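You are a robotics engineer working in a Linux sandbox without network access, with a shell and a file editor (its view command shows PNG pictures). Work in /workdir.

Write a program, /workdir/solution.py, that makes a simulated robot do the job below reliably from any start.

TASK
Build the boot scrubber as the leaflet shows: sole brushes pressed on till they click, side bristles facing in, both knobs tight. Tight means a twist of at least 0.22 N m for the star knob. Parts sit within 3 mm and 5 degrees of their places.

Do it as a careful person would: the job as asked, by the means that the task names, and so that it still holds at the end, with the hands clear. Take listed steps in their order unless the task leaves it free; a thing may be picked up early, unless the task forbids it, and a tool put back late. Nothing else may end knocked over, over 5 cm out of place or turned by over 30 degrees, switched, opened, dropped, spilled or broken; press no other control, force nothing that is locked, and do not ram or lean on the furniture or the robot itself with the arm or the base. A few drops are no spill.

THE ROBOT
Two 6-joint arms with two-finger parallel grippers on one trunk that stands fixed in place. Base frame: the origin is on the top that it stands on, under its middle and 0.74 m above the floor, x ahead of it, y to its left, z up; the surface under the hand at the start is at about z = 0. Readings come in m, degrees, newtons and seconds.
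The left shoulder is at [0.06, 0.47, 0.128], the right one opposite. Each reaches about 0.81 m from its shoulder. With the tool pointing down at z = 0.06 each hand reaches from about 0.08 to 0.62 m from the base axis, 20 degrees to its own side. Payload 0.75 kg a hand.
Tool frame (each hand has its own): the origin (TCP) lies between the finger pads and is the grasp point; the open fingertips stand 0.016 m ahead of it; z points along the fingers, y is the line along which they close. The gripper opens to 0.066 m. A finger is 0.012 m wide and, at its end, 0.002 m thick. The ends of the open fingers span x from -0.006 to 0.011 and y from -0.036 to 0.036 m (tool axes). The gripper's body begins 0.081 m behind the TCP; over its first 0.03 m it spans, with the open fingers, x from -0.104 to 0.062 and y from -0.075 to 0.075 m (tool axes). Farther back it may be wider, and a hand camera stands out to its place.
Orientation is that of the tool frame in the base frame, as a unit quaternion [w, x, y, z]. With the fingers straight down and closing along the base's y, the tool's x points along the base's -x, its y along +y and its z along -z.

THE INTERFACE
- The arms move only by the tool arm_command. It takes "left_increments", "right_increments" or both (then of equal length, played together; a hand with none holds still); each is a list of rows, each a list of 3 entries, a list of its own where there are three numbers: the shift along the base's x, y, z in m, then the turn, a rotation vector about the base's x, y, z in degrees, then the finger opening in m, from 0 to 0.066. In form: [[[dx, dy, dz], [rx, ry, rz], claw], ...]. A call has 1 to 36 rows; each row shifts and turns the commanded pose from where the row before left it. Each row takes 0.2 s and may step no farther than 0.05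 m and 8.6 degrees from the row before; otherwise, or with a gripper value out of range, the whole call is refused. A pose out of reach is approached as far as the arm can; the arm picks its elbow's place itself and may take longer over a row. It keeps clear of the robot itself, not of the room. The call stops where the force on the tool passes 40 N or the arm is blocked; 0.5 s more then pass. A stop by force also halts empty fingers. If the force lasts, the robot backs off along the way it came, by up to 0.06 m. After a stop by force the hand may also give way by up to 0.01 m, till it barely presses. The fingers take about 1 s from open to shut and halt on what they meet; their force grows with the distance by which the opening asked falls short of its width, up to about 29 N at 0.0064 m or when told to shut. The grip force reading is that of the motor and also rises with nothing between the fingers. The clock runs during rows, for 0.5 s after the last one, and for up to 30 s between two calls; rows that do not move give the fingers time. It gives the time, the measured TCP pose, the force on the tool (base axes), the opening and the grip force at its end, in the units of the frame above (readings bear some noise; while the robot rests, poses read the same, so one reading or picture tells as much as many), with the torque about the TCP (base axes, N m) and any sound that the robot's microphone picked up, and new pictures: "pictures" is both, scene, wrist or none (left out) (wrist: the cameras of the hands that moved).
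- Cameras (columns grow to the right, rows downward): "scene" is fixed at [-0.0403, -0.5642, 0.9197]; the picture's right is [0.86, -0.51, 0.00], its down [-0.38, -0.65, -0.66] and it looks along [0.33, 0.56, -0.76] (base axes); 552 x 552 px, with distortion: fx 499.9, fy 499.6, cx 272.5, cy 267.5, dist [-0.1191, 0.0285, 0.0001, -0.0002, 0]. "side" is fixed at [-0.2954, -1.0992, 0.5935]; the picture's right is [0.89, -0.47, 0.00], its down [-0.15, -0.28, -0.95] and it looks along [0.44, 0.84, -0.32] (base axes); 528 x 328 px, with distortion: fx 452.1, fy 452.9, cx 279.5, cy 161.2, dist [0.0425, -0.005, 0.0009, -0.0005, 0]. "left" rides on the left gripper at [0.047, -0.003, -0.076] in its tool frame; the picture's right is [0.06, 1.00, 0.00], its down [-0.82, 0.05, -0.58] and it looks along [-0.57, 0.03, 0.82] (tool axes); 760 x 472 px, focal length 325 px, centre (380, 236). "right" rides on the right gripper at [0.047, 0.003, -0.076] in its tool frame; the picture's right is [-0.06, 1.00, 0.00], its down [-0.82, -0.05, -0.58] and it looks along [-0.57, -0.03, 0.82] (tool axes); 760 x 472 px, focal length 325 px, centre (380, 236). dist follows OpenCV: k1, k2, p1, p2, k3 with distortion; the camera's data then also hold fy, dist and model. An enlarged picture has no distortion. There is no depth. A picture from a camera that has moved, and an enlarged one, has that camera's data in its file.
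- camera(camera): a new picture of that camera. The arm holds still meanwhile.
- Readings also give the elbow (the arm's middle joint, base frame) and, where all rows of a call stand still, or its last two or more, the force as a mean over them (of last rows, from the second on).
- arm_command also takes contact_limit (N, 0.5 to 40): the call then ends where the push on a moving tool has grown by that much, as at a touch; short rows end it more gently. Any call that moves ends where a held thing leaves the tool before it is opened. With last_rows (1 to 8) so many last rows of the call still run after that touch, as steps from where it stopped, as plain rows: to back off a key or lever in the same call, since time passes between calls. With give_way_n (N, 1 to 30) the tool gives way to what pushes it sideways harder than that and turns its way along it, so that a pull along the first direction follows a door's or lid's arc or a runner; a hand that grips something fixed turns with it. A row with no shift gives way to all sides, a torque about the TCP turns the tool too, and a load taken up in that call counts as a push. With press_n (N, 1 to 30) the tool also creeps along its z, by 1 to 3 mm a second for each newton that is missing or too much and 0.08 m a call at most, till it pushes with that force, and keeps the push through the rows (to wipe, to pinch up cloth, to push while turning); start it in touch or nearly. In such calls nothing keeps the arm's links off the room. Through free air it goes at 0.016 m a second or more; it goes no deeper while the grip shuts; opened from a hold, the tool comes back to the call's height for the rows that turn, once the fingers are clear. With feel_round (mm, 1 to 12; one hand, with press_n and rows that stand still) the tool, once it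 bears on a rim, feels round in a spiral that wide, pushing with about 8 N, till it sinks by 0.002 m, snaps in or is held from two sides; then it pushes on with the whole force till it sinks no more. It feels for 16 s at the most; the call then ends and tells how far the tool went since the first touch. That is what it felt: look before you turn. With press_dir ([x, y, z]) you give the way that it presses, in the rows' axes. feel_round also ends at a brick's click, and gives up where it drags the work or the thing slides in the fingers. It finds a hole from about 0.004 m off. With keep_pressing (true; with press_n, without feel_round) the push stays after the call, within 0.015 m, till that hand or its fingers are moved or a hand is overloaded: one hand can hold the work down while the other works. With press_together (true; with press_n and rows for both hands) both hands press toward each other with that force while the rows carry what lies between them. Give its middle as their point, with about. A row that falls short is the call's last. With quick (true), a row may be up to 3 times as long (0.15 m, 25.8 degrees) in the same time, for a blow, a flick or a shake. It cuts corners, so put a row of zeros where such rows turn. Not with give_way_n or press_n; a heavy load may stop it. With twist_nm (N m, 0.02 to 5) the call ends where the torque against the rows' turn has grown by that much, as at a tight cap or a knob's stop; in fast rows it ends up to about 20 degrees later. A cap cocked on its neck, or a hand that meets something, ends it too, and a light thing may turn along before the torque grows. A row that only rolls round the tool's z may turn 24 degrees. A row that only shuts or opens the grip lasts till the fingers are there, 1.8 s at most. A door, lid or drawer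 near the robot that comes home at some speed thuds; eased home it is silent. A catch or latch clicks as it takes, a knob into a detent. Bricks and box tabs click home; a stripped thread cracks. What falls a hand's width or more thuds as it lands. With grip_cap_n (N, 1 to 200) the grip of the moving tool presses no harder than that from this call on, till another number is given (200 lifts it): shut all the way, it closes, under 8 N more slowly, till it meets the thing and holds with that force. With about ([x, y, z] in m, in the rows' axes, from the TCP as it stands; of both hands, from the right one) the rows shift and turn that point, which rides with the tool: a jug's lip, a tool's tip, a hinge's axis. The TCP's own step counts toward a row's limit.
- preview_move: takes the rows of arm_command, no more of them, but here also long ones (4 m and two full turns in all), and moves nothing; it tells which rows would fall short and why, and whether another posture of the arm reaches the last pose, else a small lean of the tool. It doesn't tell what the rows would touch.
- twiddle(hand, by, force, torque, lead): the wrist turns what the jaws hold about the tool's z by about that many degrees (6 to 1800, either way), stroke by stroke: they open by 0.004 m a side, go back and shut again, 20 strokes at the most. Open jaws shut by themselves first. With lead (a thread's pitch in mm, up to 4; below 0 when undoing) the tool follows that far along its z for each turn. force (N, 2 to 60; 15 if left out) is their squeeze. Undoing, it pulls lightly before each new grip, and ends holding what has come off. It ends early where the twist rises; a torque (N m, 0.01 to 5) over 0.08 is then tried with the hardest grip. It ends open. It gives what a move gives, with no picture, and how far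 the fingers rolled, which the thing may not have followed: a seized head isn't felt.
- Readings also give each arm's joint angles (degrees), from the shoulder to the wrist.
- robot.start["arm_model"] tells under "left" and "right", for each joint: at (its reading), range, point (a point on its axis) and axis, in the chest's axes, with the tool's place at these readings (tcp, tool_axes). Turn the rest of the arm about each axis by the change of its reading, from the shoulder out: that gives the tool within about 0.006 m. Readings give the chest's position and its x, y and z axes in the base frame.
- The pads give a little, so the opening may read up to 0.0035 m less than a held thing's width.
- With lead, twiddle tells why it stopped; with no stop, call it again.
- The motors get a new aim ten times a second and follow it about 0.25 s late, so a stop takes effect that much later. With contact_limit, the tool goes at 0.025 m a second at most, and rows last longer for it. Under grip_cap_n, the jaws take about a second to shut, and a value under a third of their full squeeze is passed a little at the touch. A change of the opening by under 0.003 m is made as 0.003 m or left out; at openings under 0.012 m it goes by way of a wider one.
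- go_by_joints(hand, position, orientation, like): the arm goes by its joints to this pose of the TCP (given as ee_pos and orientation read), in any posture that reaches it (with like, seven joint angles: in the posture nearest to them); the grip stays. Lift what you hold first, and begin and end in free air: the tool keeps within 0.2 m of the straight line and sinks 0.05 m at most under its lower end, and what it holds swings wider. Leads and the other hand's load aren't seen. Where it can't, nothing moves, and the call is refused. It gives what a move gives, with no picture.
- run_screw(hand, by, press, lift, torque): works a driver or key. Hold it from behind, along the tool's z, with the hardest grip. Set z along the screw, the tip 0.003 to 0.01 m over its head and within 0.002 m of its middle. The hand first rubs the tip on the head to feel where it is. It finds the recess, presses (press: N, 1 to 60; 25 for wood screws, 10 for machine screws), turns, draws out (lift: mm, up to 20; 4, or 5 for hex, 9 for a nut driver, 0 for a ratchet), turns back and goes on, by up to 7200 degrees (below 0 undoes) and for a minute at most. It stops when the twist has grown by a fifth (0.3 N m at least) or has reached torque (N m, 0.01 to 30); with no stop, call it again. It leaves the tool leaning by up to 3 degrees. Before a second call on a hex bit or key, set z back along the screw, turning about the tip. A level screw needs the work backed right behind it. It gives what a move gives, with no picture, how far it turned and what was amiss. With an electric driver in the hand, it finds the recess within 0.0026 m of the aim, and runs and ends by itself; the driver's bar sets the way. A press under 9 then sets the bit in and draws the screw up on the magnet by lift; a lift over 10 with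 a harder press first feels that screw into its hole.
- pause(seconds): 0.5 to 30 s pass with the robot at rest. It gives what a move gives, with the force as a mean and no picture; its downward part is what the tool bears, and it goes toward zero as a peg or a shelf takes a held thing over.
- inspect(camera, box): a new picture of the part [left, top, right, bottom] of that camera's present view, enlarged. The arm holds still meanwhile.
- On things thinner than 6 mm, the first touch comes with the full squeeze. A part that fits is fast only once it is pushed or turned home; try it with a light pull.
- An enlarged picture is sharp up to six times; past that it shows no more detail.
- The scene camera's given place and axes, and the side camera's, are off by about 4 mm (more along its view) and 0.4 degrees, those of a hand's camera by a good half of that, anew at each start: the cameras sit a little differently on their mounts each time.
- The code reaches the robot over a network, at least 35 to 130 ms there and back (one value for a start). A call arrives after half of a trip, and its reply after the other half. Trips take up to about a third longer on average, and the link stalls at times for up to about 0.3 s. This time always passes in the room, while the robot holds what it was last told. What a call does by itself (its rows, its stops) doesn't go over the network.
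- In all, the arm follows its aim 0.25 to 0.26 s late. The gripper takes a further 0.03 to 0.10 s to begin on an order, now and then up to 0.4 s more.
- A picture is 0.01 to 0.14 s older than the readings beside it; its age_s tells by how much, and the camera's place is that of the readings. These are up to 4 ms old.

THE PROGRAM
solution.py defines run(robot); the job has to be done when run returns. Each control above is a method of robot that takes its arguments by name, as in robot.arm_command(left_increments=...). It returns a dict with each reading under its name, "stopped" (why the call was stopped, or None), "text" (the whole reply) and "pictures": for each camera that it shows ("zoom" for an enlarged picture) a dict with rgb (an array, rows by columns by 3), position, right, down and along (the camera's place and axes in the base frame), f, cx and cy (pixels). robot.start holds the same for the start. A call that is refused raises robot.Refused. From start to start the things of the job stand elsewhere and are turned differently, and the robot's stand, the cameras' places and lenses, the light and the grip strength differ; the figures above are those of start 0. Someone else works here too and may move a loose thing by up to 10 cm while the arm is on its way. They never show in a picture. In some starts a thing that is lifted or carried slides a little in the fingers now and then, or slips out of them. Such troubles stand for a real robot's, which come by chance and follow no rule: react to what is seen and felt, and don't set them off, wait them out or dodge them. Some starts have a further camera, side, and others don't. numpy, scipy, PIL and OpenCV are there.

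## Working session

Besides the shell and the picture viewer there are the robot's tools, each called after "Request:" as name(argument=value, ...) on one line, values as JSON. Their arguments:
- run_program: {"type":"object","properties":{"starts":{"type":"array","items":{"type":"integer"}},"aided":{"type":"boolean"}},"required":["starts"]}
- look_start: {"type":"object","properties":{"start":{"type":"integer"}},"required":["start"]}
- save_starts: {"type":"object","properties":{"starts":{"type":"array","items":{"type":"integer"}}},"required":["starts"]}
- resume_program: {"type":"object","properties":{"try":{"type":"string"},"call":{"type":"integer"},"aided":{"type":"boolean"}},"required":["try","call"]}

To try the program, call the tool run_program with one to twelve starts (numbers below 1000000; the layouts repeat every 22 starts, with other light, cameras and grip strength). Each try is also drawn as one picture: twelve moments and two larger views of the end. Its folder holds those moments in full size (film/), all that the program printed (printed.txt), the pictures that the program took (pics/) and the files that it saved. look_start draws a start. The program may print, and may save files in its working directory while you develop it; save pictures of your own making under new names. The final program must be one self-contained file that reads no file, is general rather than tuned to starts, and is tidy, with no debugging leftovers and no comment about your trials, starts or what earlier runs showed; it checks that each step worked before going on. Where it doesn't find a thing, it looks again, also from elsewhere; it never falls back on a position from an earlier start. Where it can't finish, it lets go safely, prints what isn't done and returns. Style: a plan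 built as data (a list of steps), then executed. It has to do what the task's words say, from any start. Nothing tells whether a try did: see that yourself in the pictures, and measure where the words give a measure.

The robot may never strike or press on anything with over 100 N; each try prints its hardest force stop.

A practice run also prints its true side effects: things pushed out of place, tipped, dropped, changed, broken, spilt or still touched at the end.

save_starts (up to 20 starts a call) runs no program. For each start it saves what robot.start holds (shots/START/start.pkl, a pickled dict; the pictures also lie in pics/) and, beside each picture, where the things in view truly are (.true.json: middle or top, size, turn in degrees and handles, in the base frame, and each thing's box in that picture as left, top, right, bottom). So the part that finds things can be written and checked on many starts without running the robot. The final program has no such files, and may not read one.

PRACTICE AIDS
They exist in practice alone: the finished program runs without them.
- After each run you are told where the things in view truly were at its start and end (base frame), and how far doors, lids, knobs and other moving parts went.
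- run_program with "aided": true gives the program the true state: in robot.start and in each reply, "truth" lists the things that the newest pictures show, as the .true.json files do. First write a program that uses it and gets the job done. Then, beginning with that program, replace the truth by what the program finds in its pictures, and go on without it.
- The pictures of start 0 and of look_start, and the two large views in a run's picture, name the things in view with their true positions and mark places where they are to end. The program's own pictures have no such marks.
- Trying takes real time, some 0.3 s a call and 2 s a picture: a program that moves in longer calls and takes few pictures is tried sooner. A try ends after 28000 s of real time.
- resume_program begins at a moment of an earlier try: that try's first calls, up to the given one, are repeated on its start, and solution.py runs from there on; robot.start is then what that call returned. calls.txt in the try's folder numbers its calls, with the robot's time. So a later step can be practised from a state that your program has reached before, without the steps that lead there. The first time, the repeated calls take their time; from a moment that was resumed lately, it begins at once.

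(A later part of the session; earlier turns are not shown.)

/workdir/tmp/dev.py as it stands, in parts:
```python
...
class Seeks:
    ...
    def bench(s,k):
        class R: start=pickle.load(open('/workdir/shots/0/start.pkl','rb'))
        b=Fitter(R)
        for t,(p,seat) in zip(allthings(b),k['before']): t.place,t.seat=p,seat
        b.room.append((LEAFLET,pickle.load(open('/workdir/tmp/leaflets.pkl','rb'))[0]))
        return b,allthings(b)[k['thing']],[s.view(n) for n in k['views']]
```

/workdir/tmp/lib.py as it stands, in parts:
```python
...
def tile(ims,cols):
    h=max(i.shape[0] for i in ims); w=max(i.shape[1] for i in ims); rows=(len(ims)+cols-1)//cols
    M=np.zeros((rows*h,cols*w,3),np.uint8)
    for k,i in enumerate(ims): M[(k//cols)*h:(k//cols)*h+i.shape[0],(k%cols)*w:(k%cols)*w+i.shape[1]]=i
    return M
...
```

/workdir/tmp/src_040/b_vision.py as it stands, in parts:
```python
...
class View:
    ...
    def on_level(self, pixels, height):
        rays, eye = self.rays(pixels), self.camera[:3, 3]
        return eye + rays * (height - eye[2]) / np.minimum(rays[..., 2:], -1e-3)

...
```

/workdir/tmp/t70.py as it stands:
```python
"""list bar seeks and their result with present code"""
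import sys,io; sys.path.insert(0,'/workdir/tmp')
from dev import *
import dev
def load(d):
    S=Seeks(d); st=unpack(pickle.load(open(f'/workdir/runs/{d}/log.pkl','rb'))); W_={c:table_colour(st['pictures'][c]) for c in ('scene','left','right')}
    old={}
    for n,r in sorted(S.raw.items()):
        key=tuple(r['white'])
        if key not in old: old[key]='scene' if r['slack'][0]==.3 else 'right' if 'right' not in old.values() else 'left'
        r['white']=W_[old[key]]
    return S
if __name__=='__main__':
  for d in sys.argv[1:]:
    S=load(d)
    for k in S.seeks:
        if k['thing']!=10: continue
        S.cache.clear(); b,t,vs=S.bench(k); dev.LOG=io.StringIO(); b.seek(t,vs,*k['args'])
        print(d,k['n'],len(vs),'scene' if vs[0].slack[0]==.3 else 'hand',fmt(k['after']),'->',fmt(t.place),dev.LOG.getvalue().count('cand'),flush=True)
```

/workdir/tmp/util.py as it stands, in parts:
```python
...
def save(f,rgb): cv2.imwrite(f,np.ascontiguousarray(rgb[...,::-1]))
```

```bash
cd /workdir; cat src/h_job.py
```

```text
# ---------------------------------------------------------------- fitting the parts

TIGHT_ENOUGH, STROKE, KNOB_OPENING = 0.38, 240, 0.054
PRESSING = grips_across((0, 0, SOLE_TOP), X, -Z, 0, 0, (0,), either_way(12, 24))


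class Fitter(Handler):
    """Brings each part to its seat on the frame and makes it fast."""

    def __init__(self, robot):
        super().__init__(robot)
        self.placed, self.last_move = {}, None
        self.bar_ends = itertools.cycle([at(90), turn(Z, 180) @ at(90)])

    def fetch(self, thing, seat, step):
        """Picks a part up in a grip that suits its seat, setting it down on the way as often as that takes."""
        for _ in range(5):
            self.examine(thing)
            goals = [(self.frame.place @ seat @ twin, 0) for twin in thing.kind.twins]
            move = self.plan(thing, thing.place, thing.kind.fitting, goals, step.rise * MM)
            if move:
                self.take(thing, move)
                return move
            move = self.plan_stage(thing, goals, step.rise * MM)
            if not move:
                break
            self.take(thing, move)
            self.set_down(move)
        raise Setback(f"there is no way to get hold of the {thing.kind.name}")

    # ---- ways of joining; tool is the pose of the tool that seats the held part

    @staticmethod
    def height(arm, tool):
        return offset(arm.tool, tool)[2] / MM

    def tip_in(self, arm, tool, meet):
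        """Starts the bar in its slots: one end first, which is pushed against its slot's end while the other is lowered."""
        hold = arm.load[1] @ next(self.bar_ends)

        def held(along, aside, height, swing, tilt):
            return tool @ hold @ at(along, aside, height) @ turn(Z, swing) @ turn(Y, tilt) @ inv(hold)

        arm.close_in(held(-4.5, 0, 0, 0, 4), -Z, meet + np.array([18, 10, 4]))
        way = [held(-4.5, 1.5 * np.sin(np.pi * k / 3), meet + 2 - 8 * k / 18, 0, 4) for k in range(1, 19)]
        way += [held(along, 0, meet - 6, 0, 4) for along in range(-3, 4)]
        way += [held(3, 0, meet - 6, 0.6 * np.sin(np.pi * k / 3), 4 - 4.5 * k / 24) for k in range(1, 25)]
        arm.follow([arm.linkage.joints(place, arm.joints) for place in way], free=False)
        arm.close_in(tool, -Z, (meet - 10,), free=False)
        note("tipped", e6(arm.tool, tool), arm.force, arm.opening)  #D
        return self.height(arm, tool) < meet - 3.5

    def engage(self, arm, tool, meet):
        """Whether the held part could be started on its pins or stud, which it meets so many mm above its seat."""
        arm.close_in(tool, -Z, meet + np.array([18, 10, 4]), contact_limit=20)
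        note("over", e6(arm.tool, tool))  #D
        arm.close_in(tool, -Z, (meet - 7,), free=False)
        note("lower", meet - 7, e6(arm.tool, tool), arm.force, arm.opening)  #D
        if self.height(arm, tool) > meet - 3.5:
            arm.press(7, [STILL] * 3, feel_round=4)
            note("felt", e6(arm.tool, tool), arm.force, arm.opening)  #D
        return self.height(arm, tool) < meet - 3.5 and np.linalg.norm(offset(arm.tool, tool)[:2]) < 0.006

    def unclicked(self):
        """How many of the sole brushes on the frame weren't heard to click home, or were heard to come off again."""
        return len(self.soles()) - self.left.clicks - self.right.clicks

    def click_home(self):
        """Presses on the middle of each sole brush with shut fingers, the newest first, as long as a click is due."""
        for sole in [thing for thing in reversed(self.placed.values()) if thing in self.soles()]:
            due = self.unclicked()
            move = due > 0 and self.plan(sole, sole.place, PRESSING, [(sole.place, 0)], 0, lift=0)
            if move:
                arm, tool = move.arm, sole.place @ move.grip.tool
                self.make_room(arm)
                self.travel(arm, arm.reach(raised(tool, 0.04)), 0)
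                arm.close_in(tool, -Z, (20, 8, -2), free=False)
                for force in (14, 22, 30, 30):
                    if self.unclicked() >= due:
                        arm.press(force, give_way_n=2)
                        note("press", force, e6(arm.tool, tool), arm.force, arm.clicks)  #D
                arm.go(raised(tool, 0.04), 0.008, free=False)
                self.last_move = move

    def slide_home(self, arm, tool):
        """Pushes the part down gently, rocking it about the upright where it sticks."""
        heights = [self.height(arm, tool)]
        for force, rock in ((6, 0), (6, 0), (8, 0.7), (8, 1.3), (12, 1.3)):
            rows = [np.r_[0, 0, 0, np.radians(rock * way) * Z] for way in (1, 1, 1, -1, -1, -1, -1, -1, -1, 1, 1, 1)]
            arm.press(force, rows + [STILL] * 6, give_way_n=2)
            heights.append(self.height(arm, tool))
            note("slid", force, rock, e6(arm.tool, tool), arm.force, arm.opening)  #D
            if heights[-1] < 2.5 and heights[-2] - heights[-1] < 0.5:
                break
        arm.press(1, give_way_n=1)
        note("eased", e6(arm.tool, tool), arm.force)  #D
        return heights[-1] < 3.5

    def roll_range(self, arm, knob):
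        """How far the wrist may be wound back and forth from where it is, as two of its readings."""
        ends = []
        for way in (-10, 10):
            end = arm.wound
            while abs(end + way) < 168 and self.clearance(
                    arm, arm.joints + ROLL * (end + way - arm.wound) * arm.linkage.mirror, KNOB_OPENING, (knob,)) > 0.006:
                end += way
            ends.append(end)
        return ends

    def start_thread(self, arm, tool):
        room = self.roll_range(arm, arm.load[0])[1] - arm.wound
        arm.roll(min(room, 120), twist_nm=0.15)
        note("started", room, e6(arm.tool, tool), arm.force, arm.twist)  #D
        arm.press(1, give_way_n=1)
        return True

    def regrip(self, move, posture, degrees):
        """Lets go of the knob, winds the wrist back by whole lobes, and grips it again."""
        arm, middle = move.arm, move.arm.linkage.tool(posture)
        arm.centre_on(posture)
        arm.fingers(KNOB_OPENING)
        for swings in ((-degrees,), (60, -60), (60, -60)):
            for swing in swings:
                arm.roll(swing)
            arm.lag = np.where(ROLL, arm.lag, arm.lag + 0.8 * (arm.aim - arm.q - arm.lag))
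            note("back", e6(arm.tool, middle)[:3])  #D
            if apart(arm.tool, middle)[0] < 0.0035:
                break
            arm.centre_on(posture)
        arm.fingers(0)
        self.check_grip(move)

    def tighten(self, knob):
        """Turns a knob stroke by stroke till it meets its seat, and on in small steps till the twist is enough."""
        move = self.plan(knob, knob.place, KNOB.fitting, [(knob.place, 0)], 0, lift=0)
        if not move:
            raise Setback("there is no way to get hold of the star knob")
        arm = move.arm
        self.grasp(knob, move)
        self.check_grip(move)
        keep(self, arm=arm.side)  #D
        middle, (least, most), idle = knob.place @ move.grip.tool, self.roll_range(arm, knob), []
        middle[2, 3] = (self.frame.place @ STUD_ENDS[0] @ move.grip.tool)[2, 3] + 0.002
        posture = arm.linkage.joints(middle, arm.joints)
        note("range", least, most, arm.wound)  #D
        for _ in range(int(3600 / np.clip(most - least - 60, 60, STROKE))):
            met = arm.roll(min(most - arm.wound, STROKE), twist_nm=0.12)["stopped"]
            note("stroke", arm.wound, e6(arm.tool, middle)[:3], arm.force, arm.twist, arm.opening, met and met[:30])  #D
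            if not met:
                idle.append(arm.twist)
            enough = TIGHT_ENOUGH + np.clip(np.median(idle or [0.05]), 0, 0.15)
            for _ in range(12 if met else 0):
                if arm.twist < enough and arm.wound < most:
                    arm.roll(3)
                    note("nip", arm.wound, arm.twist)  #D
            if arm.twist >= enough:
                arm.fingers(KNOB_OPENING)
                arm.go(arm.tool @ KNOB.back_off, 0.01)
                knob.place = pose(knob.place[:3, 3], (arm.tool @ inv(move.grip.tool))[:3, :3])
                return
            self.regrip(move, posture, min(STROKE, (arm.wound - least) // 60 * 60))
        raise Setback("the star knob didn't get tight")

    # ---- steps

    def put_on(self, step):
        """Fetches a part, joins it to a free seat and lets go of it."""
        self.take_stock(self.overview())
        seats = [seat for seat in step.seats if all(apart(seat, part.seat)[0] > 0.02 for part in self.placed.values())]
        seat = max(seats, key=lambda seat: np.linalg.norm((self.frame.place @ seat)[:3, 3] - self.right.linkage.shoulder))

        def rank(part):
            if part.place is None:
                return 3 * part.tries + 2
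            return -99 if self.on_frame(part) else 3 * part.tries - part.place[2, 2]

        thing = min((part for part in self.parts if part.kind is step.kind and not part.fitted), key=rank)
        thing.tries += 1
        move = self.fetch(thing, seat, step)
        seat = min((seat @ twin for twin in thing.kind.twins), key=lambda seat: apart(self.frame.place @ seat, move.target)[1])
        keep(self, seat=seat, step=PLAN.index(step))  #D
        self.join(move, seat, step)

    def join(self, move, seat, step):
        arm, thing = move.arm, move.arm.load[0]
        for _ in range(5):
            try:
                tool = self.line_up(move, seat, step.rise * MM)
                if step.start(self, arm, tool, step.meet) and step.join(self, arm, tool):
                    self.placed[step], thing.seat = thing, seat
                    return self.let_go(move)
            except Setback as trouble:
                note("trouble", trouble)  #D
                if thing.fitted:
                    raise
            self.check_grip(move)
            sunk = (self.frame.place @ seat)[2, 3] + (step.meet + 12) * MM - (arm.tool @ arm.load[1])[2, 3]
            arm.go(raised(arm.tool, max(sunk, 0)), 0.008)
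        raise Setback(f"the {thing.kind.name} wouldn't go on")

    def check_seat(self, step, highest):
        """Looks whether a step's part sits in its place, so many mm above it at the most; if not, it counts as loose."""
        thing, arm = self.placed[step], self.last_move.arm
        seat = min(step.seats, key=lambda seat: apart(seat, thing.seat)[0])
        thing.place = self.frame.place @ thing.seat if thing.place is None else thing.place
        thing.place = raised(thing.place, max(0, (self.frame.place @ seat)[2, 3] - thing.place[2, 3]))
        thing.views = self.look_round(thing, arm, 50)
        self.park(arm)
        frame, part = self.measure(thing, thing.place, thing.views, ((2, 2, 4), (2, 2, 10 if thing.kind is KNOB else 2)), self.frame.place)
        found = inv(frame.place) @ part.place
        miss = min((offset(found, seat @ twin) for twin in thing.kind.twins), key=lambda miss: np.linalg.norm(miss[3:]))
        askew = np.degrees(np.linalg.norm(miss[3:5 if thing.kind is KNOB else 6]))
        note("SEAT", thing.kind.name, part.quality, miss * np.repeat([1000, 57.3], 3))  #D
        thing.place, thing.seat = self.frame.place @ found, found
        if part.quality < 0.25 or np.linalg.norm(miss[:2]) > 0.004 or miss[2] > highest * MM or askew > 5 + highest / 2:
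            del self.placed[step]
            thing.seat = None
            raise Setback(f"the {thing.kind.name} isn't in its place")

    def carry_out(self, step):
        self.check_frame()
        if step not in self.placed:
            self.put_on(step)
        if step.kind is KNOB:
            self.check_seat(step, 10)
            self.tighten(self.placed[step])
        self.click_home()
        self.check_seat(step, 4)
        if self.unclicked() > 0:
            raise Setback("a sole brush hasn't clicked home")
        self.placed[step].views = []

    def recover(self):
        """Puts back what is still held, and gets the hands clear."""
        for arm in self.arms.values():
            if arm.load:
                move = self.last_move
                try:
                    self.check_grip(move)
                    move.target, move.leaving = move.source, move.taking
                    self.set_down(move)
                except Setback:
                    if arm.load:
                        arm.load[0].place, arm.load = None, None
            if apart(arm.tool, PARKED[arm.side])[0] > 0.03:
                arm.fingers(max(arm.claw, arm.opening + 0.012))
                backs = (arm.linkage.joints(arm.tool @ shift(z=-back), arm.joints) for back in (0.05, 0.025, 0))
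                arm.follow(arm.sweep(arm.joints, first(backs)))
                self.park(arm)

    def persist(self, action, *arguments):
        """Whether an action could be brought off within a few tries."""
        for self.setbacks in range(8):
            try:
                action(*arguments)
                return True
            except (Setback, self.robot.Refused) as trouble:
                note("SETBACK", trouble)  #D
                print("Setback:", trouble)
            try:
                self.recover()
            except (Setback, self.robot.Refused) as trouble:
                note("SETBACK in recover", trouble)  #D
                print("Setback:", trouble)
        return False


# ---------------------------------------------------------------- the plan

class Step:
    """One part to fit. meet: its height over its seat, in mm, where it first touches; rise: where it is lined up."""

    def __init__(self, what, kind, seats, start, join, meet, rise):
        self.what, self.kind, self.seats, self.start, self.join, self.meet, self.rise = what, kind, seats, start, join, meet, rise


OUTER_PINS = [at(s * PIN_GAP, ROW_Y, PLATE_TOP) for s in (-1, 1)]
FACING_IN = [at(s * STUD_X, ROW_Y, PEDESTAL_TOP + SIDE_HALF) @ turn(Z, 90 + 90 * s) for s in (-1, 1)]
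STUD_ENDS = [at(s * STUD_X, ROW_Y, PEDESTAL_TOP + 2 * SIDE_HALF) for s in (-1, 1)]
PLAN = [
    Step("yellow sole brush on the middle pins", YELLOW_SOLE, [at(0, ROW_Y, PLATE_TOP)], Fitter.engage, Fitter.slide_home, 12, 63),
    Step("first black sole brush on outer pins", BLACK_SOLE, OUTER_PINS, Fitter.engage, Fitter.slide_home, 12, 63),
    Step("second black sole brush on outer pins", BLACK_SOLE, OUTER_PINS, Fitter.engage, Fitter.slide_home, 12, 63),
    Step("mud bar in its slots", BAR, [at(0, SLOT_Y, PLATE_TOP)], Fitter.tip_in, Fitter.slide_home, 34.5, 60),
    Step("first side brush on its stud", SIDE_BRUSH, FACING_IN, Fitter.engage, Fitter.slide_home, 62.2, 88),
    Step("second side brush on its stud", SIDE_BRUSH, FACING_IN, Fitter.engage, Fitter.slide_home, 62.2, 88),
    Step("first star knob tight", KNOB, STUD_ENDS, Fitter.engage, Fitter.start_thread, 13, 36),
    Step("second star knob tight", KNOB, STUD_ENDS, Fitter.engage, Fitter.start_thread, 13, 36),
]


def run(robot):
    fitter, to_do = Fitter(robot), list(PLAN)
    if fitter.persist(fitter.get_bearings):
        while to_do and fitter.persist(fitter.carry_out, to_do[0]):
            print("Done:", to_do.pop(0).what)
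    for step in to_do:
        print("Not done:", step.what)
```

```bash
cd /workdir; cat tmp/t80.py; cat tmp/dev.py; cat tmp/lib.py; cat tmp/mk.sh; cat tmp/stub_drop.py; cat tmp/sm.sh; cat tmp/ed.py; cat tmp/build.py; cat tmp/rec.py | head -60
```

```text
import sys,io; sys.path.insert(0,'/workdir/tmp')
from t70 import *
import dev
d=sys.argv[1]; S=load(d); lo,hi=int(sys.argv[2]),int(sys.argv[3]); T=int(os.environ.get('T',10))
for k in S.seeks:
    if k['thing']==T and lo<=k['n']<=hi:
        b,t,vs=S.bench(k); b.setbacks=1; t0=time.time(); b.seek(t,vs,*k['args']); print('--',k['n'],len(vs),fmt(k['after']),'%.1fs'%(time.time()-t0))
"""dev harness: runs src/* with notes to dbg.txt, records calls"""
import sys,os,time,pickle,traceback; sys.path.insert(0,'/workdir/tmp')
import lib
from lib import *
LOG=open('dbg.txt','w') if '/runs/' in os.getcwd() else sys.stdout
STATE=dict(n=0,t=0,truth={},pics=0)
def fmt(a):
    if isinstance(a,(list,tuple)): return '('+' '.join(map(fmt,a))+')'
    if isinstance(a,np.ndarray) and a.shape==(4,4):
        return '<%.1f %.1f %.1f|y%.1f t%.1f>'%(*(a[:3,3]*1e3),heading(a[:3,1]),np.degrees(np.arccos(np.clip(a[2,2],-1,1))))
    if isinstance(a,np.ndarray): return '['+' '.join('%.2f'%v if abs(v)<10 else '%.1f'%v for v in a.ravel())+']'
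    if isinstance(a,(float,np.floating)): return '%.3g'%a
    return str(a)
def note(*a): print('%d:%.0f'%(STATE['n'],STATE['t']),*map(fmt,a),file=LOG,flush=True)
lib.note=note
def e6(a,b): return offset(a,b)*np.r_[[1e3]*3,[57.3]*3]
lib.e6=e6
def snap(name,views,things,at=None,rad=.1):
    if views and ('/runs/' in os.getcwd() or STATE.get('snap')):
        ims=[draw(v,things) if at is None else crop(v,at,rad if not name.startswith('star') else .04,things,420) for v in views]
        save(('' if '/runs/' in os.getcwd() else '/workdir/tmp/')+'s%03d_%s.jpg'%(STATE['n'],name.replace(' ','')),tile(ims,min(len(views),3)))
lib.snap=snap; lib.fmt=fmt
KINDS={k.name:k for k in vars(lib).values() if isinstance(k,Kind)}
def keep(b,**more):
    """save the bench's knowledge at this call"""
    things=[b.frame,b.board,b.holder,*b.parts]
    d=dict(things=[{k:v for k,v in vars(t).items() if k not in('kind','views')} for t in things],more=more,
           arms=[{**{k:v for k,v in vars(a).items() if k not in('robot','linkage','load','reply')},'load':a.load and (things.index(a.load[0]),a.load[1])} for a in b.arms.values()],
           own={k:v for k,v in vars(b).items() if k not in('robot','arms','left','right','frame','board','holder','parts','last_move','placed','bar_ends','last_overview')},
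           placed={PLAN.index(s):things.index(t) for s,t in b.placed.items()})
    m=getattr(b,'last_move',None); d['move']=m and {**vars(m),'arm':m.arm.side}
    if '/runs/' in os.getcwd(): pickle.dump(d,open('k%03d.pkl'%STATE['n'],'wb'))
    note('KEPT',*[v for v in more.values() if isinstance(v,int)],*more)
lib.keep=keep
def restore(cls,robot,d,n):
    S=pickle.load(open(f'/workdir/runs/{d}/k{n:03d}.pkl','rb'))
    now=robot.start; robot.start=pickle.load(open('/workdir/shots/0/start.pkl','rb')); b=cls(robot); robot.start=now
    things=[b.frame,b.board,b.holder,*b.parts]; STATE['n']=n
    for t,v in zip(things,S['things']): vars(t).update(v)
    for a,v in zip(b.arms.values(),S['arms']):
        vars(a).update(v); a.load=v['load'] and (things[v['load'][0]],v['load'][1])
    vars(b).update(S['own']); b.placed={PLAN[s]:things[t] for s,t in S.get('placed',{}).items()}
    if len(b.room)==3: b.room.append((LEAFLET,pickle.load(open('/workdir/tmp/leaflets.pkl','rb'))[int(d.split('start')[1])%22]))
    if S.get('move'):
        b.last_move=m=Move(*[None]*5); vars(m).update(S['move']); m.arm=b.arms[m.arm]
    for a in b.arms.values(): a.absorb(robot.start) if a.side+'_ee_pos' in robot.start else 0
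    return b,S['more']
class Rec:
    def __init__(s,robot): s.r=robot; s.start=robot.start; s.Refused=robot.Refused; s.f=open('log.pkl','wb'); s.put(robot.start)
    def put(s,x):
        r=x[2] if isinstance(x,tuple) else x
        pics={k:{**p,'rgb':cv2.imencode('.png',p['rgb'],[16,1])[1]} for k,p in (r.get('pictures') or {}).items()}
        r={**r,'pictures':pics}; pickle.dump((*x[:2],r) if isinstance(x,tuple) else r,s.f); s.f.flush()
    def __getattr__(s,n):
        f=getattr(s.r,n)
        def g(**kw):
            r=f(**kw); s.put((n,kw,r)); STATE['n']+=1; STATE['t']=r.get('time',STATE['t']); seen(n,kw,r); return r
        return g
def seen(n,kw,r):
    extra=[l for l in r.get('text','').split('\n') if l and not l.startswith(('left','right','chest','time','truth','picture','stops so far'))] if n not in('inspect','camera') else []
    if extra or r.get('stopped'): note('   !',n,r.get('stopped'),' | '.join(extra)[:500],[k for k in r if not k.startswith(('left','right','chest')) and k not in('time','text','stopped','pictures')])
def read_log(d):
    out=[]
    with open(d+'/log.pkl','rb') as f:
        while True:
            try: x=pickle.load(f)
            except EOFError: break
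            out.append(x)
    return out
def unpack(r): return {**r,'pictures':{k:{**p,'rgb':cv2.imdecode(p['rgb'],1)} for k,p in r['pictures'].items()}}
class End(BaseException): pass
class Replay:
    class Refused(Exception): pass
    def __init__(s,d,stop=10**9,strict=True): s.log=read_log(d); s.start=unpack(s.log[0]); s.stop=stop; STATE['n']=0
    def __getattr__(s,n):
        def g(**kw):
            STATE['n']+=1
            if STATE['n']>=min(len(s.log),s.stop+1): raise End('end of log')
            m,k,r=s.log[STATE['n']]
            if m!=n: raise End('diverged at %d: %s vs %s'%(STATE['n'],n,m))
            STATE['t']=r.get('time',STATE['t']); seen(n,kw,r); return unpack(r)
        return g
def guarded(f,robot):
    t0=time.time()
    try: f(Rec(robot))
    except Exception: note(traceback.format_exc()[-700:]); print("CRASH",traceback.format_exc()[-90:])
    note('real',time.time()-t0,'cpu',time.process_time())
# ---- record views and searches for offline regression
REC=dict(f=open('seeks.pkl','wb') if '/runs/' in os.getcwd() else None)
def put(x):
    if REC['f']: pickle.dump(x,REC['f']); REC['f'].flush()
_init=View.__init__
def _vinit(self,picture,camera,white,slack): _init(self,picture,camera,white,slack); self.white=white; self.n=STATE['n']
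View.__init__=_vinit
_masked=Bench.masked
def _m(self,view,margin):
    v=_masked(self,view,margin); put(('view',v.n,dict(png=cv2.imencode('.png',v.rgb,[16,1])[1],f=v.f,cx=v.centre[0]+.5,cy=v.centre[1]+.5,camera=v.camera,blind=np.packbits(v.blind>.5),slack=v.slack,white=v.white))); return v
Bench.masked=_m
def allthings(b): return [b.frame,b.board,b.holder,*b.parts]
_seek=Bench.seek
def _s(self,thing,views,*a):
    before=[(t.place,t.seat) for t in allthings(self)]; r=_seek(self,thing,views,*a)
    put(('seek',STATE['n'],dict(thing=allthings(self).index(thing),views=[v.n for v in views],args=a,before=before,after=thing.place))); return r
Bench.seek=_s
class Seeks:
    def __init__(s,d):
        s.raw={}; s.seeks=[]; s.cache={}
        with open(f'/workdir/runs/{d}/seeks.pkl','rb') as f:
            while True:
                try: k,n,x=pickle.load(f)
                except EOFError: break
                if k=='view': s.raw[n]=x
                else: s.seeks.append({**x,'n':n})
    def view(s,n):
        if n not in s.cache:
            d=s.raw[n]; rgb=cv2.imdecode(d['png'],1); v=View({**d,'rgb':rgb},d['camera'],d['white'],d['slack']); v.n=n
            v.blind=np.unpackbits(d['blind'])[:rgb.size//3].reshape(rgb.shape[:2]).astype(np.float32); s.cache[n]=v
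        return s.cache[n]
    def bench(s,k):
        class R: start=pickle.load(open('/workdir/shots/0/start.pkl','rb'))
        b=Fitter(R)
        for t,(p,seat) in zip(allthings(b),k['before']): t.place,t.seat=p,seat
        b.room.append((LEAFLET,pickle.load(open('/workdir/tmp/leaflets.pkl','rb'))[0]))
        return b,allthings(b)[k['thing']],[s.view(n) for n in k['views']]
import sys,glob; sys.path.insert(0,'/workdir/tmp')
from util import *
for _f in sorted(glob.glob(__import__('os').environ.get('SRC','/workdir/src')+'/*.py')): exec(compile(open(_f).read(),_f,'exec'))
def campose(p):
    return pose(p['position'],Rotation.from_matrix(camR(p)).as_matrix())
def draw(view,things,edges=None,scale=1,img=None,col=(255,0,255)):
    im=cv2.resize(view.rgb,None,fx=scale,fy=scale,interpolation=cv2.INTER_CUBIC) if img is None else img
    for i,(sh,pl) in enumerate(things):
        e=Edges(view,sh,pl,[t for j,t in enumerate(things) if j!=i],reach=3)
        m=e.pull(np.zeros(len(e.index)),1.0)[2]
        for p,mm in zip(e.pixels,m): cv2.circle(im,tuple((((p+.5)*scale-.5)*16).astype(int).tolist()),14,col if mm>.1 else (255,255,0),-1,cv2.LINE_AA,4)
    return im
def tile(ims,cols):
    h=max(i.shape[0] for i in ims); w=max(i.shape[1] for i in ims); rows=(len(ims)+cols-1)//cols
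    M=np.zeros((rows*h,cols*w,3),np.uint8)
    for k,i in enumerate(ims): M[(k//cols)*h:(k//cols)*h+i.shape[0],(k%cols)*w:(k%cols)*w+i.shape[1]]=i
    return M
def fitcam(v,things,reaches=(40,20,10,5,4)):
    for reach in reaches:
        es=[Edges(v,sh,pl,[t for j,t in enumerate(things) if j!=i],reach=reach) for i,(sh,pl) in enumerate(things)]
        cam=v.camera
        for blur in np.geomspace(reach/2,max(reach/8,0.6),6):
            mv=lambda c: np.concatenate([e.moved(pl,c) for e,(sh,pl) in zip(es,things)])
            m=mv(cam); J=np.stack([(mv(nudged(cam,1e-5*d))-m)/1e-5 for d in np.eye(6)],1)
            pl_=[e.pull(e.moved(pl,cam),blur) for e,(sh,pl) in zip(es,things)]
            g=np.concatenate([p[0] for p in pl_]); w=np.concatenate([p[1] for p in pl_])
            if reach>10: w=w*np.concatenate([e.inner!=e.outer for e in es])
            H=J.T@(w[:,None]*J)+np.diag([1/.01**2]*3+[1/.05**2]*3)
            cam=nudged(cam,np.linalg.solve(H,J.T@(w*g)))
        v.camera=cam
    return np.mean(np.concatenate([p[2] for p in pl_])>.1),np.linalg.inv(H)
PAL=np.array([[0,200,0],[200,130,70],[255,255,0],[0,60,255],[255,0,255],[60,90,90]],np.float32)
def paintpic(v): return np.clip(sum(p[...,None]*c for p,c in zip(v.paints,PAL)),0,255).astype(np.uint8)
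def views9(s):
    D=pickle.load(open(f'/workdir/tmp/v9_{s}.pkl','rb')); V=[]
    for d in D['views']:
        v=View(d,d['camera'],table_colour(d['rgb']) if 0 else D['white']['scene'] if d['slack'][0]==.3 else D['white']['left'] if d['camera'][1,3]>-0.0 else D['white']['right'],d['slack']); v.blind=d['blind']; V.append(v)
    D['V']=V
    return D
def crop(v,centre,rad,things=(),size=380,wire=False):
    c=v.project(np.array(centre)); r=rad*v.f/np.linalg.norm(v.camera[:3,3]-centre); k=size/(2*r)
    M=np.array([[k,0,size/2-k*c[0]],[0,k,size/2-k*c[1]]]); im=cv2.warpAffine(v.rgb,M,(size,size),flags=cv2.INTER_CUBIC)
    im=np.clip(255*(im/255.)**.7,0,255).astype(np.uint8)
    for i,(sh,pl) in enumerate(things):
        e=Edges(v,sh,pl,[t for j,t in enumerate(things) if j!=i],reach=3)
        m=e.pull(np.zeros(len(e.index)),1.0)[2]
        for p,mm in zip(e.pixels,m): cv2.circle(im,tuple(((p*k+M[:,2])*16).astype(int).tolist()),14,(255,0,255) if mm>.1 else (255,255,0),-1,cv2.LINE_AA,4)
    return im
def true_bench(cls,s,flip=1):
    class R: start=pickle.load(open(f'/workdir/shots/{s}/start.pkl','rb')); preview_move=staticmethod(lambda **k: dict(text=""))
    b=cls(R)
    for t in truth(s):
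        n,c,yaw,tilt=t['name'],np.array(t['centre']),t['yaw'],t.get('tilt',0)
        th={'scrubber frame':[b.frame],'sole brush board':[b.board]}.get(n) or [p for p in b.parts if p.kind.name in n and p.place is None]
        if not th: continue
        th=th[0]; k=th.kind; R_=turn(Z,yaw)
        if k is FRAME: R_=turn(Z,yaw)
        if 'sole brush' in k.name and tilt>45: R_=R_@turn(Y,92*flip)
        if k is KNOB: R_=R_@turn(X,tilt)
        th.place=pose(c)@R_@pose(-k.shape.middle)
        if k is FRAME: th.place[2,3]=0
        if k is BAR: b.holder.place=th.place@at(z=-8)
    if b.board.place is None:
        u=[p for p in b.parts if 'sole' in p.kind.name and p.place is not None and p.place[2,2]>.9]
        b.board.place=at(335,352)@turn(Z,-90)
    b.room.append((LEAFLET,pickle.load(open('/workdir/tmp/leaflets.pkl','rb'))[s%22]))
    for a in b.arms.values():
        a.q=a.reach(PARKED[a.side]); a.reading=a.linkage.tool(a.q)
    return b
#!/bin/bash
# mk.sh dir call last [extra]
python - "$@" <<'P'
import sys
d,n,last=sys.argv[1:4]; e=sys.argv[4] if len(sys.argv)>4 else 'pass'
open('/workdir/solution.py','w').write(open('/workdir/tmp/stub_resume.py').read().replace('DIR',d).replace('CALL',n).replace('LAST',last).replace('EXTRA',e))
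P
import sys; sys.path.insert(0,'/workdir/tmp')
from dev import *
import lib
START=int(os.getcwd().split("start")[-1].split("/")[0]); WHICH=[3] if START==87 else [0,1,2,4,5,6,7]; SHARE=1.0
_co=Fitter.carry_out
def co(self,step):
    keep(self,step=PLAN.index(step)); _co(self,step)
Fitter.carry_out=co
R=np.random.default_rng(int(time.time()*1e3)%100000+os.getpid())
done=set(); _join=Fitter.join
def tell(self,kind):
    r=self.robot.camera(camera='scene')
    for t in r.get('truth',[]):
        if kind.name in t['name']: note('TRUE',t['name'],np.array(t['centre'])*1e3,t.get('yaw'),t.get('tilt'),t.get('foot_top_z'))
def join(self,move,seat,step):
    k=PLAN.index(step)
    if k in done or k not in WHICH or R.random()>SHARE:
        done.add(k); return _join(self,move,seat,step)
    done.add(k); arm,(thing,hold)=move.arm,move.arm.load
    for _ in range(200):
        far=R.random()<.5
        p=pose(np.r_[R.normal(0,.05 if far else .004,2),step.rise*MM+R.uniform(.0,.08)])@self.frame.place@seat@turn(Z,R.normal(0,20 if far else 1))@turn(Y,R.normal(0,5))@turn(X,R.normal(0,5))
        q=arm.reach(p@inv(hold))
        if q is not None and self.clearance(arm,q,arm.opening,load=arm.load)>.015: break
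    self.travel(arm,q); note('DROP',thing.kind.name,p); arm.fingers(min(.066,arm.opening+.012)); self.dropped=thing.kind
    raise Setback('test drop')
Fitter.join=join
_rec=Fitter.recover
def rec(self):
    _rec(self)
    if getattr(self,'dropped',None): kind=self.dropped; self.dropped=None; tell(self,kind)
Fitter.recover=rec
def run(robot): guarded(lib.run,robot)
#!/bin/bash
# one-line-per-event summary of runs
for d in /workdir/runs/$1_*; do echo "== $(basename $d) $(tail -1 $d/dbg.txt)"; grep -E "SETBACK|trouble|Trace|Error|noway|REFUSED" $d/dbg.txt | sed 's/stopped in row [0-9]* (\(left\|right\) hand): //g; s/; the commanded pose.*//g' | cut -c1-110 | head -${2:-8}; done
V='/workdir/src/b_vision.py'; P='/workdir/src/c_parts.py'; K='/workdir/src/d_kin.py'; A='/workdir/src/e_arm.py'; B='/workdir/src/f_bench.py'; W='/workdir/src/g_work.py'; J='/workdir/src/h_job.py'
def sub(f,a,b):
    s=open(f).read(); assert s.count(a)==1,(f,a,s.count(a)); open(f,'w').write(s.replace(a,b))
def span(f,a,b,new):
    """replace from the start of a up to the start of b"""
    s=open(f).read(); assert s.count(a)==1,(f,a,s.count(a)); i=s.index(a); j=s.index(b,i+1) if b else len(s); open(f,'w').write(s[:i]+new+s[j:])
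import glob,re,subprocess,sys
head='''"""Builds the boot scrubber.

The frame and the parts are found by fitting their shapes to the cameras' pictures; the arms are calibrated on the frame.
PLAN, at the end, lists the steps. Each step fetches a part, turns it over if need be, joins it and checks the result.
"""
'''
text=head+''.join(open(f).read() for f in sorted(glob.glob('/workdir/src/*.py')))
lines=[l for l in text.split('\n') if not l.rstrip().endswith('#D')]
out='\n'.join(lines)
open(sys.argv[1] if len(sys.argv)>1 else '/workdir/solution.py','w').write(out)
compile(out,'solution','exec')
for w in r"note\( keep\( snap\( sys\. fmt\( e6\( \.force open\(".split():
    for i,l in enumerate(lines):
        if re.search(r'(?<![a-z_])'+w,l): print('LEFT',i+1,l)
print(len(lines),'lines; longest',max(map(len,lines)), sum(len(l)>140 for l in lines))
import pickle,time
class Rec:
    """records every call and reply (dev only)"""
    def __init__(s,robot): s.r=robot; s.start=robot.start; s.Refused=robot.Refused; s.log=[]; s.tag=''
    def __getattr__(s,n):
        f=getattr(s.r,n)
        def g(**kw):
            r=f(**kw); s.log.append((n,kw,r,s.tag)); return r
        return g
    def dump(s): pickle.dump((s.start,s.log),open('log.pkl','wb'))
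```

```bash
cd /workdir; time python tmp/t80.py 040_start36 251 276 | cut -c1-170 | tail -70; ls runs
```

```text
0:0   cand climbed <526.1 537.0 129.7|y43.7 t144.3> 1.93e+04
0:0   cand climbed <552.8 544.6 52.5|y69.0 t25.0> 1.92e+04
0:0   cand climbed <551.5 571.6 107.6|y71.5 t155.5> 1.9e+04
0:0   cand climbed <191.0 106.7 -2.1|y6.3 t49.5> 1.83e+04
0:0   cand climbed <190.2 106.6 -1.7|y-173.1 t50.1> 1.83e+04
0:0   cand climbed <234.6 108.3 38.9|y-177.4 t133.7> 1.83e+04
0:0   cand climbed <158.2 65.5 47.6|y-1.6 t48.4> 1.69e+04
0:0   cand fallen mud bar <187.8 107.7 4.2|y-176.7 t60.4> 0.64 0.983 1.96 3 0 0 22.6 3.57
0:0   cand fallen mud bar <175.2 88.7 20.9|y177.2 t51.0> 0.808 0.99 2 2.86 0 0 37.6 2.93
0:0   cand fallen mud bar <175.9 154.3 19.4|y164.6 t61.0> 0.515 0.699 2 1.51 0 0 22.8 2.22
0:0 seek mud bar <187.8 107.7 4.2|y-176.7 t60.4>
-- 257 2 <499.8 95.3 8.0|y2.7 t0.2> 0.9s
0:0   cand climbed <551.7 125.9 62.6|y179.5 t161.2> 717
0:0   cand climbed <531.3 73.2 23.1|y-3.0 t75.8> 639
0:0   cand climbed <600.4 124.4 98.0|y-108.0 t93.9> 634
0:0   cand climbed <586.0 128.9 54.2|y31.8 t115.0> 634
0:0   cand climbed <593.8 137.6 107.8|y-148.2 t114.4> 582
0:0   cand climbed <534.5 129.9 24.0|y172.8 t37.8> 581
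0:0   cand climbed <595.8 106.2 94.2|y-153.9 t108.5> 576
0:0   cand climbed <570.3 125.2 80.7|y5.2 t142.7> 543
0:0   cand climbed <572.7 156.1 99.8|y-175.7 t144.2> 514
0:0   cand climbed <571.2 80.1 56.3|y-0.3 t139.3> 494
0:0   cand climbed <565.1 100.2 11.9|y19.3 t40.3> 490
0:0   cand climbed <537.6 107.6 47.9|y171.1 t40.5> 483
0:0   cand climbed <533.8 151.4 16.7|y0.9 t23.8> 480
0:0   cand climbed <532.9 48.1 47.9|y-106.2 t99.2> 475
0:0   cand climbed <535.0 44.3 0.4|y179.9 t4.3> 441
0:0   cand climbed <543.9 135.1 83.4|y-177.8 t168.1> 436
0:0   cand climbed <539.8 90.9 56.3|y-178.8 t168.6> 415
0:0   cand climbed <564.0 81.0 70.6|y11.3 t137.9> 397
0:0   cand climbed <557.0 51.8 -4.4|y-167.8 t31.4> 394
0:0   cand climbed <533.3 79.7 18.5|y-12.9 t148.2> 388
0:0   cand climbed <536.4 45.7 -0.0|y178.3 t67.3> 387
0:0   cand climbed <575.3 134.2 10.3|y160.5 t42.2> 335
0:0   cand climbed <568.6 78.5 60.5|y7.9 t22.8> 237
0:0   cand climbed <540.0 62.9 70.6|y-155.0 t57.6> 221
0:0   cand fallen mud bar <603.7 120.6 97.5|y-101.7 t92.6> 0.602 0.704 0.0969 0.166 0 0 3 2.19
0:0   cand mud bar in its holder <476.7 94.1 -0.0|y3.0 t0.3> 0.157 0.928 1.95 -0.0555 0 0 0 2.29
0:0   cand mud bar in its holder <476.7 94.1 -0.0|y-177.0 t0.3> 0.158 0.928 1.95 -0.0556 0 0 0 2.29
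0:0 seek mud bar None
-- 261 2 None 1.1s
0:0   cand climbed <552.1 556.4 82.7|y-108.9 t31.0> 2.72e+04
0:0   cand climbed <551.8 558.5 77.8|y-104.1 t26.9> 2.72e+04
0:0   cand climbed <540.4 584.0 138.5|y-107.0 t149.0> 2.71e+04
0:0   cand climbed <542.3 583.5 135.6|y-104.4 t152.0> 2.7e+04
0:0   cand climbed <550.8 558.6 79.2|y-104.5 t26.7> 2.7e+04
0:0   cand climbed <553.9 561.4 75.7|y76.3 t25.5> 2.7e+04
0:0   cand climbed <545.3 556.4 85.2|y72.4 t32.4> 2.69e+04
0:0   cand climbed <541.9 580.8 145.7|y-111.6 t144.8> 2.69e+04
0:0   cand climbed <558.8 565.1 68.4|y81.5 t22.9> 2.69e+04
0:0   cand climbed <558.5 582.8 134.2|y-104.8 t153.0> 2.66e+04
0:0   cand climbed <552.5 585.5 127.4|y-96.9 t156.9> 2.66e+04
0:0   cand climbed <534.3 551.6 89.7|y67.6 t34.1> 2.65e+04
0:0   cand climbed <564.6 566.1 65.4|y83.8 t22.3> 2.64e+04
0:0   cand climbed <533.6 545.7 98.8|y-112.8 t36.8> 2.61e+04
0:0   cand climbed <581.5 586.7 122.2|y-98.5 t156.0> 2.47e+04
0:0   cand climbed <591.9 568.1 66.1|y82.5 t22.0> 2.47e+04
0:0   cand climbed <584.9 582.9 132.8|y-105.3 t153.5> 2.43e+04
0:0   cand climbed <589.5 564.9 146.1|y-122.3 t152.3> 2.38e+04
0:0   cand climbed <591.3 537.5 90.2|y-122.6 t25.2> 2.38e+04
0:0   cand climbed <622.2 539.7 154.7|y40.4 t154.5> 2.23e+04
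0:0   cand climbed <190.0 107.5 -0.9|y2.8 t44.5> 2.07e+04
0:0   cand climbed <229.2 98.2 49.7|y4.1 t132.7> 2.02e+04
0:0   cand climbed <183.3 82.9 7.9|y50.3 t63.5> 1.89e+04
0:0   cand climbed <180.8 81.3 13.6|y56.7 t65.5> 1.87e+04
0:0   cand fallen mud bar <176.8 94.0 18.9|y179.4 t57.3> 0.741 0.98 2.22 2.86 0 0 30.8 3.21
0:0   cand fallen mud bar <186.7 99.2 6.5|y-174.8 t63.6> 0.444 0.911 2.35 2.73 0 0 19.4 3.09
0:0   cand fallen mud bar <180.4 154.4 14.1|y173.2 t66.3> 0.391 0.702 2.19 1.65 0 0 16.8 2.38
0:0 seek mud bar <176.8 94.0 18.9|y179.4 t57.3>
-- 275 7 <499.5 95.1 8.0|y-177.5 t1.5> 2.7s
003_start2
004_start2
005_start2
006_start15
006_start17
006_start23
006_start3
006_start7
006_start9
007_start3
007_start9
008_start15
008_start3
008_start9
009_start0
009_start10
009_start17
009_start3
010_start10
010_start3
011_start3
012_start10
012_start3
013_start14
013_start5
014_start14
015_start14
016_start14
017_start14
018_start14
019_start0
019_start13
019_start5
020_start0
020_start13
020_start5
021_start0
022_start13
023_start13
024_start5
025_start1
025_start12
025_start3
025_start9
026_start9
027_start9
028_start9
029_start9
030_start26
030_start28
030_start30
030_start32
030_start33
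030_start38
030_start39
030_start40
031_start33
032_start33
033_start39
034_start33
035_start33
036_start32
037_start44
037_start52
038_start46
038_start49
038_start51
038_start57
038_start58
038_start59
038_start63
038_start64
038_start65
039_start71
039_start79
039_start80
039_start81
039_start87
040_start27
040_start35
040_start36
040_start37
040_start43
real	0m6.081s
user	0m6.399s
sys	0m0.570s
```

```bash
cd /workdir; cat tmp/t70.py | head -30; cat > tmp/t81.py <<'E'
import sys,io; sys.path.insert(0,'/workdir/tmp')
from t70 import *
d=sys.argv[1]; S=load(d); n=int(sys.argv[2])
k=[k for k in S.seeks if k['n']==n and k['thing']==10][0]
b,t,vs=S.bench(k); ims=[]
for v in vs[-int(sys.argv[3]):]:
    a=cv2.resize(v.rgb,(480,int(480*v.rgb.shape[0]/v.rgb.shape[1]))); s=cv2.resize(np.uint8(np.dstack([v.paints[SHINE]*255,v.paints[SHINE]*255,v.blind*120])),a.shape[1::-1])
    ims+= [a,s]
save('/workdir/tmp/o.jpg',tile(ims,4))
E
python tmp/t81.py 040_start36 257 2
```

```text
"""list bar seeks and their result with present code"""
import sys,io; sys.path.insert(0,'/workdir/tmp')
from dev import *
import dev
def load(d):
    S=Seeks(d); st=unpack(pickle.load(open(f'/workdir/runs/{d}/log.pkl','rb'))); W_={c:table_colour(st['pictures'][c]) for c in ('scene','left','right')}
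    old={}
    for n,r in sorted(S.raw.items()):
        key=tuple(r['white'])
        if key not in old: old[key]='scene' if r['slack'][0]==.3 else 'right' if 'right' not in old.values() else 'left'
        r['white']=W_[old[key]]
    return S
if __name__=='__main__':
  for d in sys.argv[1:]:
    S=load(d)
    for k in S.seeks:
        if k['thing']!=10: continue
        S.cache.clear(); b,t,vs=S.bench(k); dev.LOG=io.StringIO(); b.seek(t,vs,*k['args'])
        print(d,k['n'],len(vs),'scene' if vs[0].slack[0]==.3 else 'hand',fmt(k['after']),'->',fmt(t.place),dev.LOG.getvalue().count('cand'),flush=True)
```

View /workdir/tmp/o.jpg

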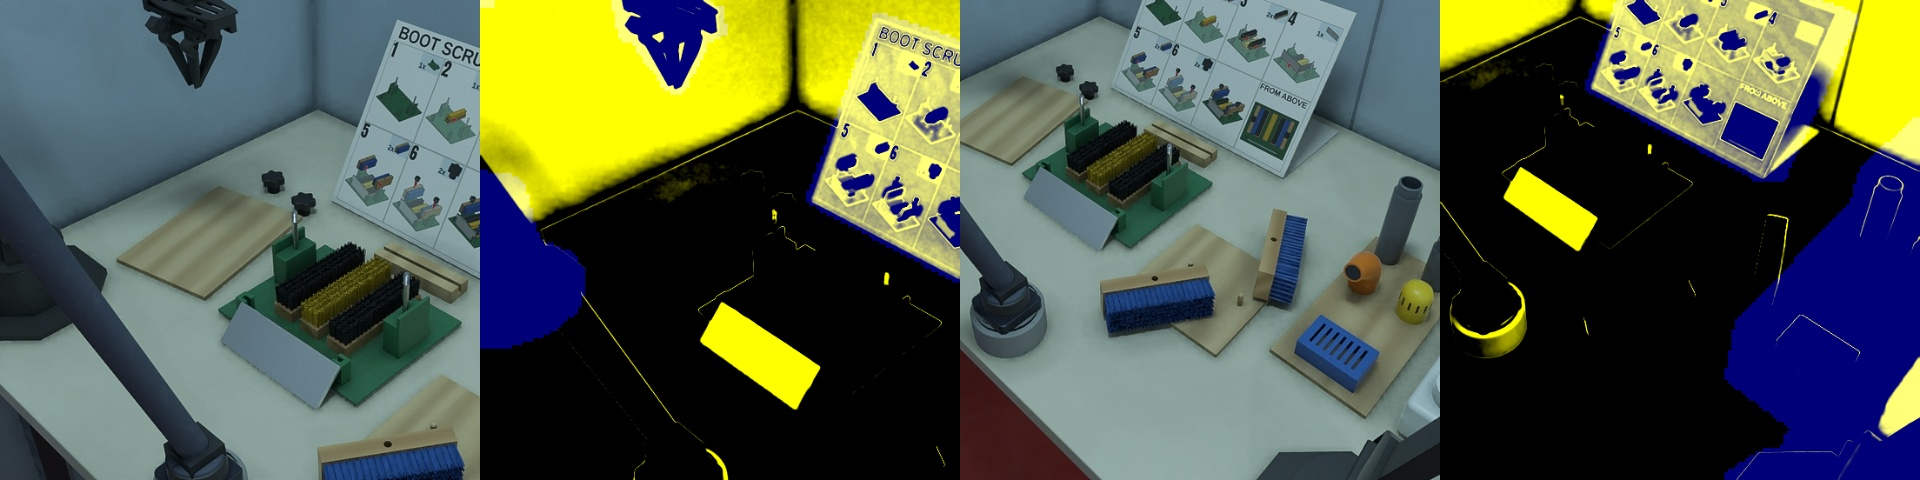

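```bash
cd /workdir; cat > tmp/t82.py <<'E'
import sys,io; sys.path.insert(0,'/workdir/tmp')
from t70 import *
S=load('040_start36'); k=[k for k in S.seeks if k['n']==257 and k['thing']==10][0]
b,t,vs=S.bench(k)
for v,ps in zip(vs,[[(318,110),(60,228)],[(143,18),(480,172)]]):
    print(v.on_level(np.array(ps)*v.size[0]/480,0))
E
python tmp/t82.py; cat tmp/t75.py; sed -n 1,200p tmp/drops.py | head -80
```

```text
[[0.7453 0.5759 0.    ]
 [0.184  0.5817 0.    ]]
[[ 0.7447  0.565   0.    ]
 [ 0.745  -0.2819  0.    ]]
"""planner on the dropped poses"""
import sys; sys.path.insert(0,'/workdir/tmp')
from drops import *
D=pickle.load(open('/workdir/tmp/drops.pkl','rb'))
def chain(i):
    s,k,p=D[i]; b,t,seat=staged(s,k); t.place=p; b.setbacks=1; rise=PLAN[k].rise*MM; t0=time.time()
    goals=[(b.frame.place@seat@tw,0) for tw in t.kind.twins]; o=''
    for n in range(5):
        m=b.plan(t,t.place,t.kind.fitting,goals,rise)
        if m: o+=m.arm.side[0].upper(); break
        m=b.plan_stage(t,goals,rise)
        if not m: o+='FAIL'; break
        t.place=t.kind.settled(m.target); o+=m.arm.side[0]
    else: o+='LOOP'
    l=inv(b.frame.place)@p
    return '%d s%d k%d %s mid %s up %s yaw %.0f %s %.0fs'%(i,s,k,t.kind.name[:5],fmt(carry(l,t.kind.shape.middle)*1e3),fmt(l[2,:3]),heading(l[:3,1]),o,time.time()-t0)
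if __name__=='__main__':
    ids=eval(sys.argv[1])
    for i in ids: print(chain(i),flush=True)
"""own drop model from my measured shapes: gives resting poses of parts let go on their way to the seat"""
import sys,io,time; sys.path.insert(0,'/workdir/tmp')
from dev import *
import dev,mujoco; dev.LOG=io.StringIO()
DENS={WOOD:600,YELLOW:150,BLACK:150,BLUE:150,PLASTIC:900,GLOSS:2700,SHINE:2700}
def quat(p): return ' '.join(map(str,np.roll(Rotation.from_matrix(p[:3,:3]).as_quat(),1)))
def settle(static,shape,place,vel,T=1.5):
    A=[];G=[]
    def geoms(sh,tag):
        o=''
        for i,s in enumerate(sh.solids):
            if s.paint==HOLE or np.ptp(s.corners[:,2])<.0006: continue
            n=f'{tag}_{i}'; A.append(f'<mesh name="{n}" vertex="{" ".join(map(str,s.corners.ravel()))}"/>')
            o+=f'<geom type="mesh" mesh="{n}" density="{DENS.get(s.paint,500)}"/>'
        return o
    for j,(sh,p) in enumerate(static): G.append(f'<body pos="{" ".join(map(str,p[:3,3]))}" quat="{quat(p)}">{geoms(sh,"s%d"%j)}</body>')
    G.append(f'<body pos="{" ".join(map(str,place[:3,3]))}" quat="{quat(place)}"><freejoint/>{geoms(shape,"m")}</body>')
    m=mujoco.MjModel.from_xml_string(f'<mujoco><option timestep="0.001" cone="elliptic"/><default><geom friction="0.6 0.005 0.0002" solref="0.004 1" condim="4"/></default><asset>{"".join(A)}</asset><worldbody><geom type="plane" size="2 2 1"/>{"".join(G)}</worldbody></mujoco>')
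    d=mujoco.MjData(m); d.qvel[:]=vel; mujoco.mj_step(m,d,int(T/.001))
    return pose(d.qpos[:3].copy(),Rotation.from_quat(np.roll(d.qpos[3:7],-1)).as_matrix())
ORDER=[0,3,4,7,1,2,5,6]
def staged(s,k):
    """bench at the start of step k; the thing, its seat"""
    b=true_bench(Fitter,s,1 if s%2 else -1); S=[x.seats[j] for x,j in zip(PLAN,(0,1,0,0,1,0,1,0))]
    far=lambda p: np.linalg.norm((b.frame.place@p)[:3,3]-b.right.linkage.shoulder)
    for a in (1,4,6):
        if far(S[a])<far(S[a+1]): S[a],S[a+1]=S[a+1],S[a]
    for i,seat in zip(ORDER[:k],S): t=b.parts[i]; t.seat=seat; t.place=b.frame.place@seat
    return b,b.parts[ORDER[k]],S[k]
if __name__=='__main__':
    R=np.random.default_rng(1); out=[]
    for s in range(22):
        for k in range(8):
            b,t,seat=staged(s,k)
            if t.place is None: continue
            start=carry(t.place,t.kind.shape.middle)
            for rep in range(4):
                goal=b.frame.place@seat@t.kind.twins[R.integers(len(t.kind.twins))]; u=R.uniform(.45,1.15); u=min(u,1)
                end=raised(goal,PLAN[k].rise*MM+R.uniform(0,.07)); beg=pose(start+[0,0,.06])@turn(Z,heading(goal[:3,0])+R.uniform(-90,90))@pose(-t.kind.shape.middle)
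                p=between(beg,end,u)@turn(X,R.normal(0,4))@turn(Y,R.normal(0,4)); st=b.shapes((t,))+b.room[1:2]+b.room[3:]+[a.body()[0] for a in b.arms.values()]
                while min(sh.gap(pl,carry(p,t.kind.shape.probes)) for sh,pl in st)<.012: p=raised(p,.01)
                v=np.r_[unit((end-beg)[:3,3])*R.uniform(0,.15)*(u<1),R.normal(0,1,3)]
                out.append((s,k,settle(st,t.kind.shape,p,v)))
    pickle.dump(out,open('/workdir/tmp/drops.pkl','wb')); print(len(out))
```

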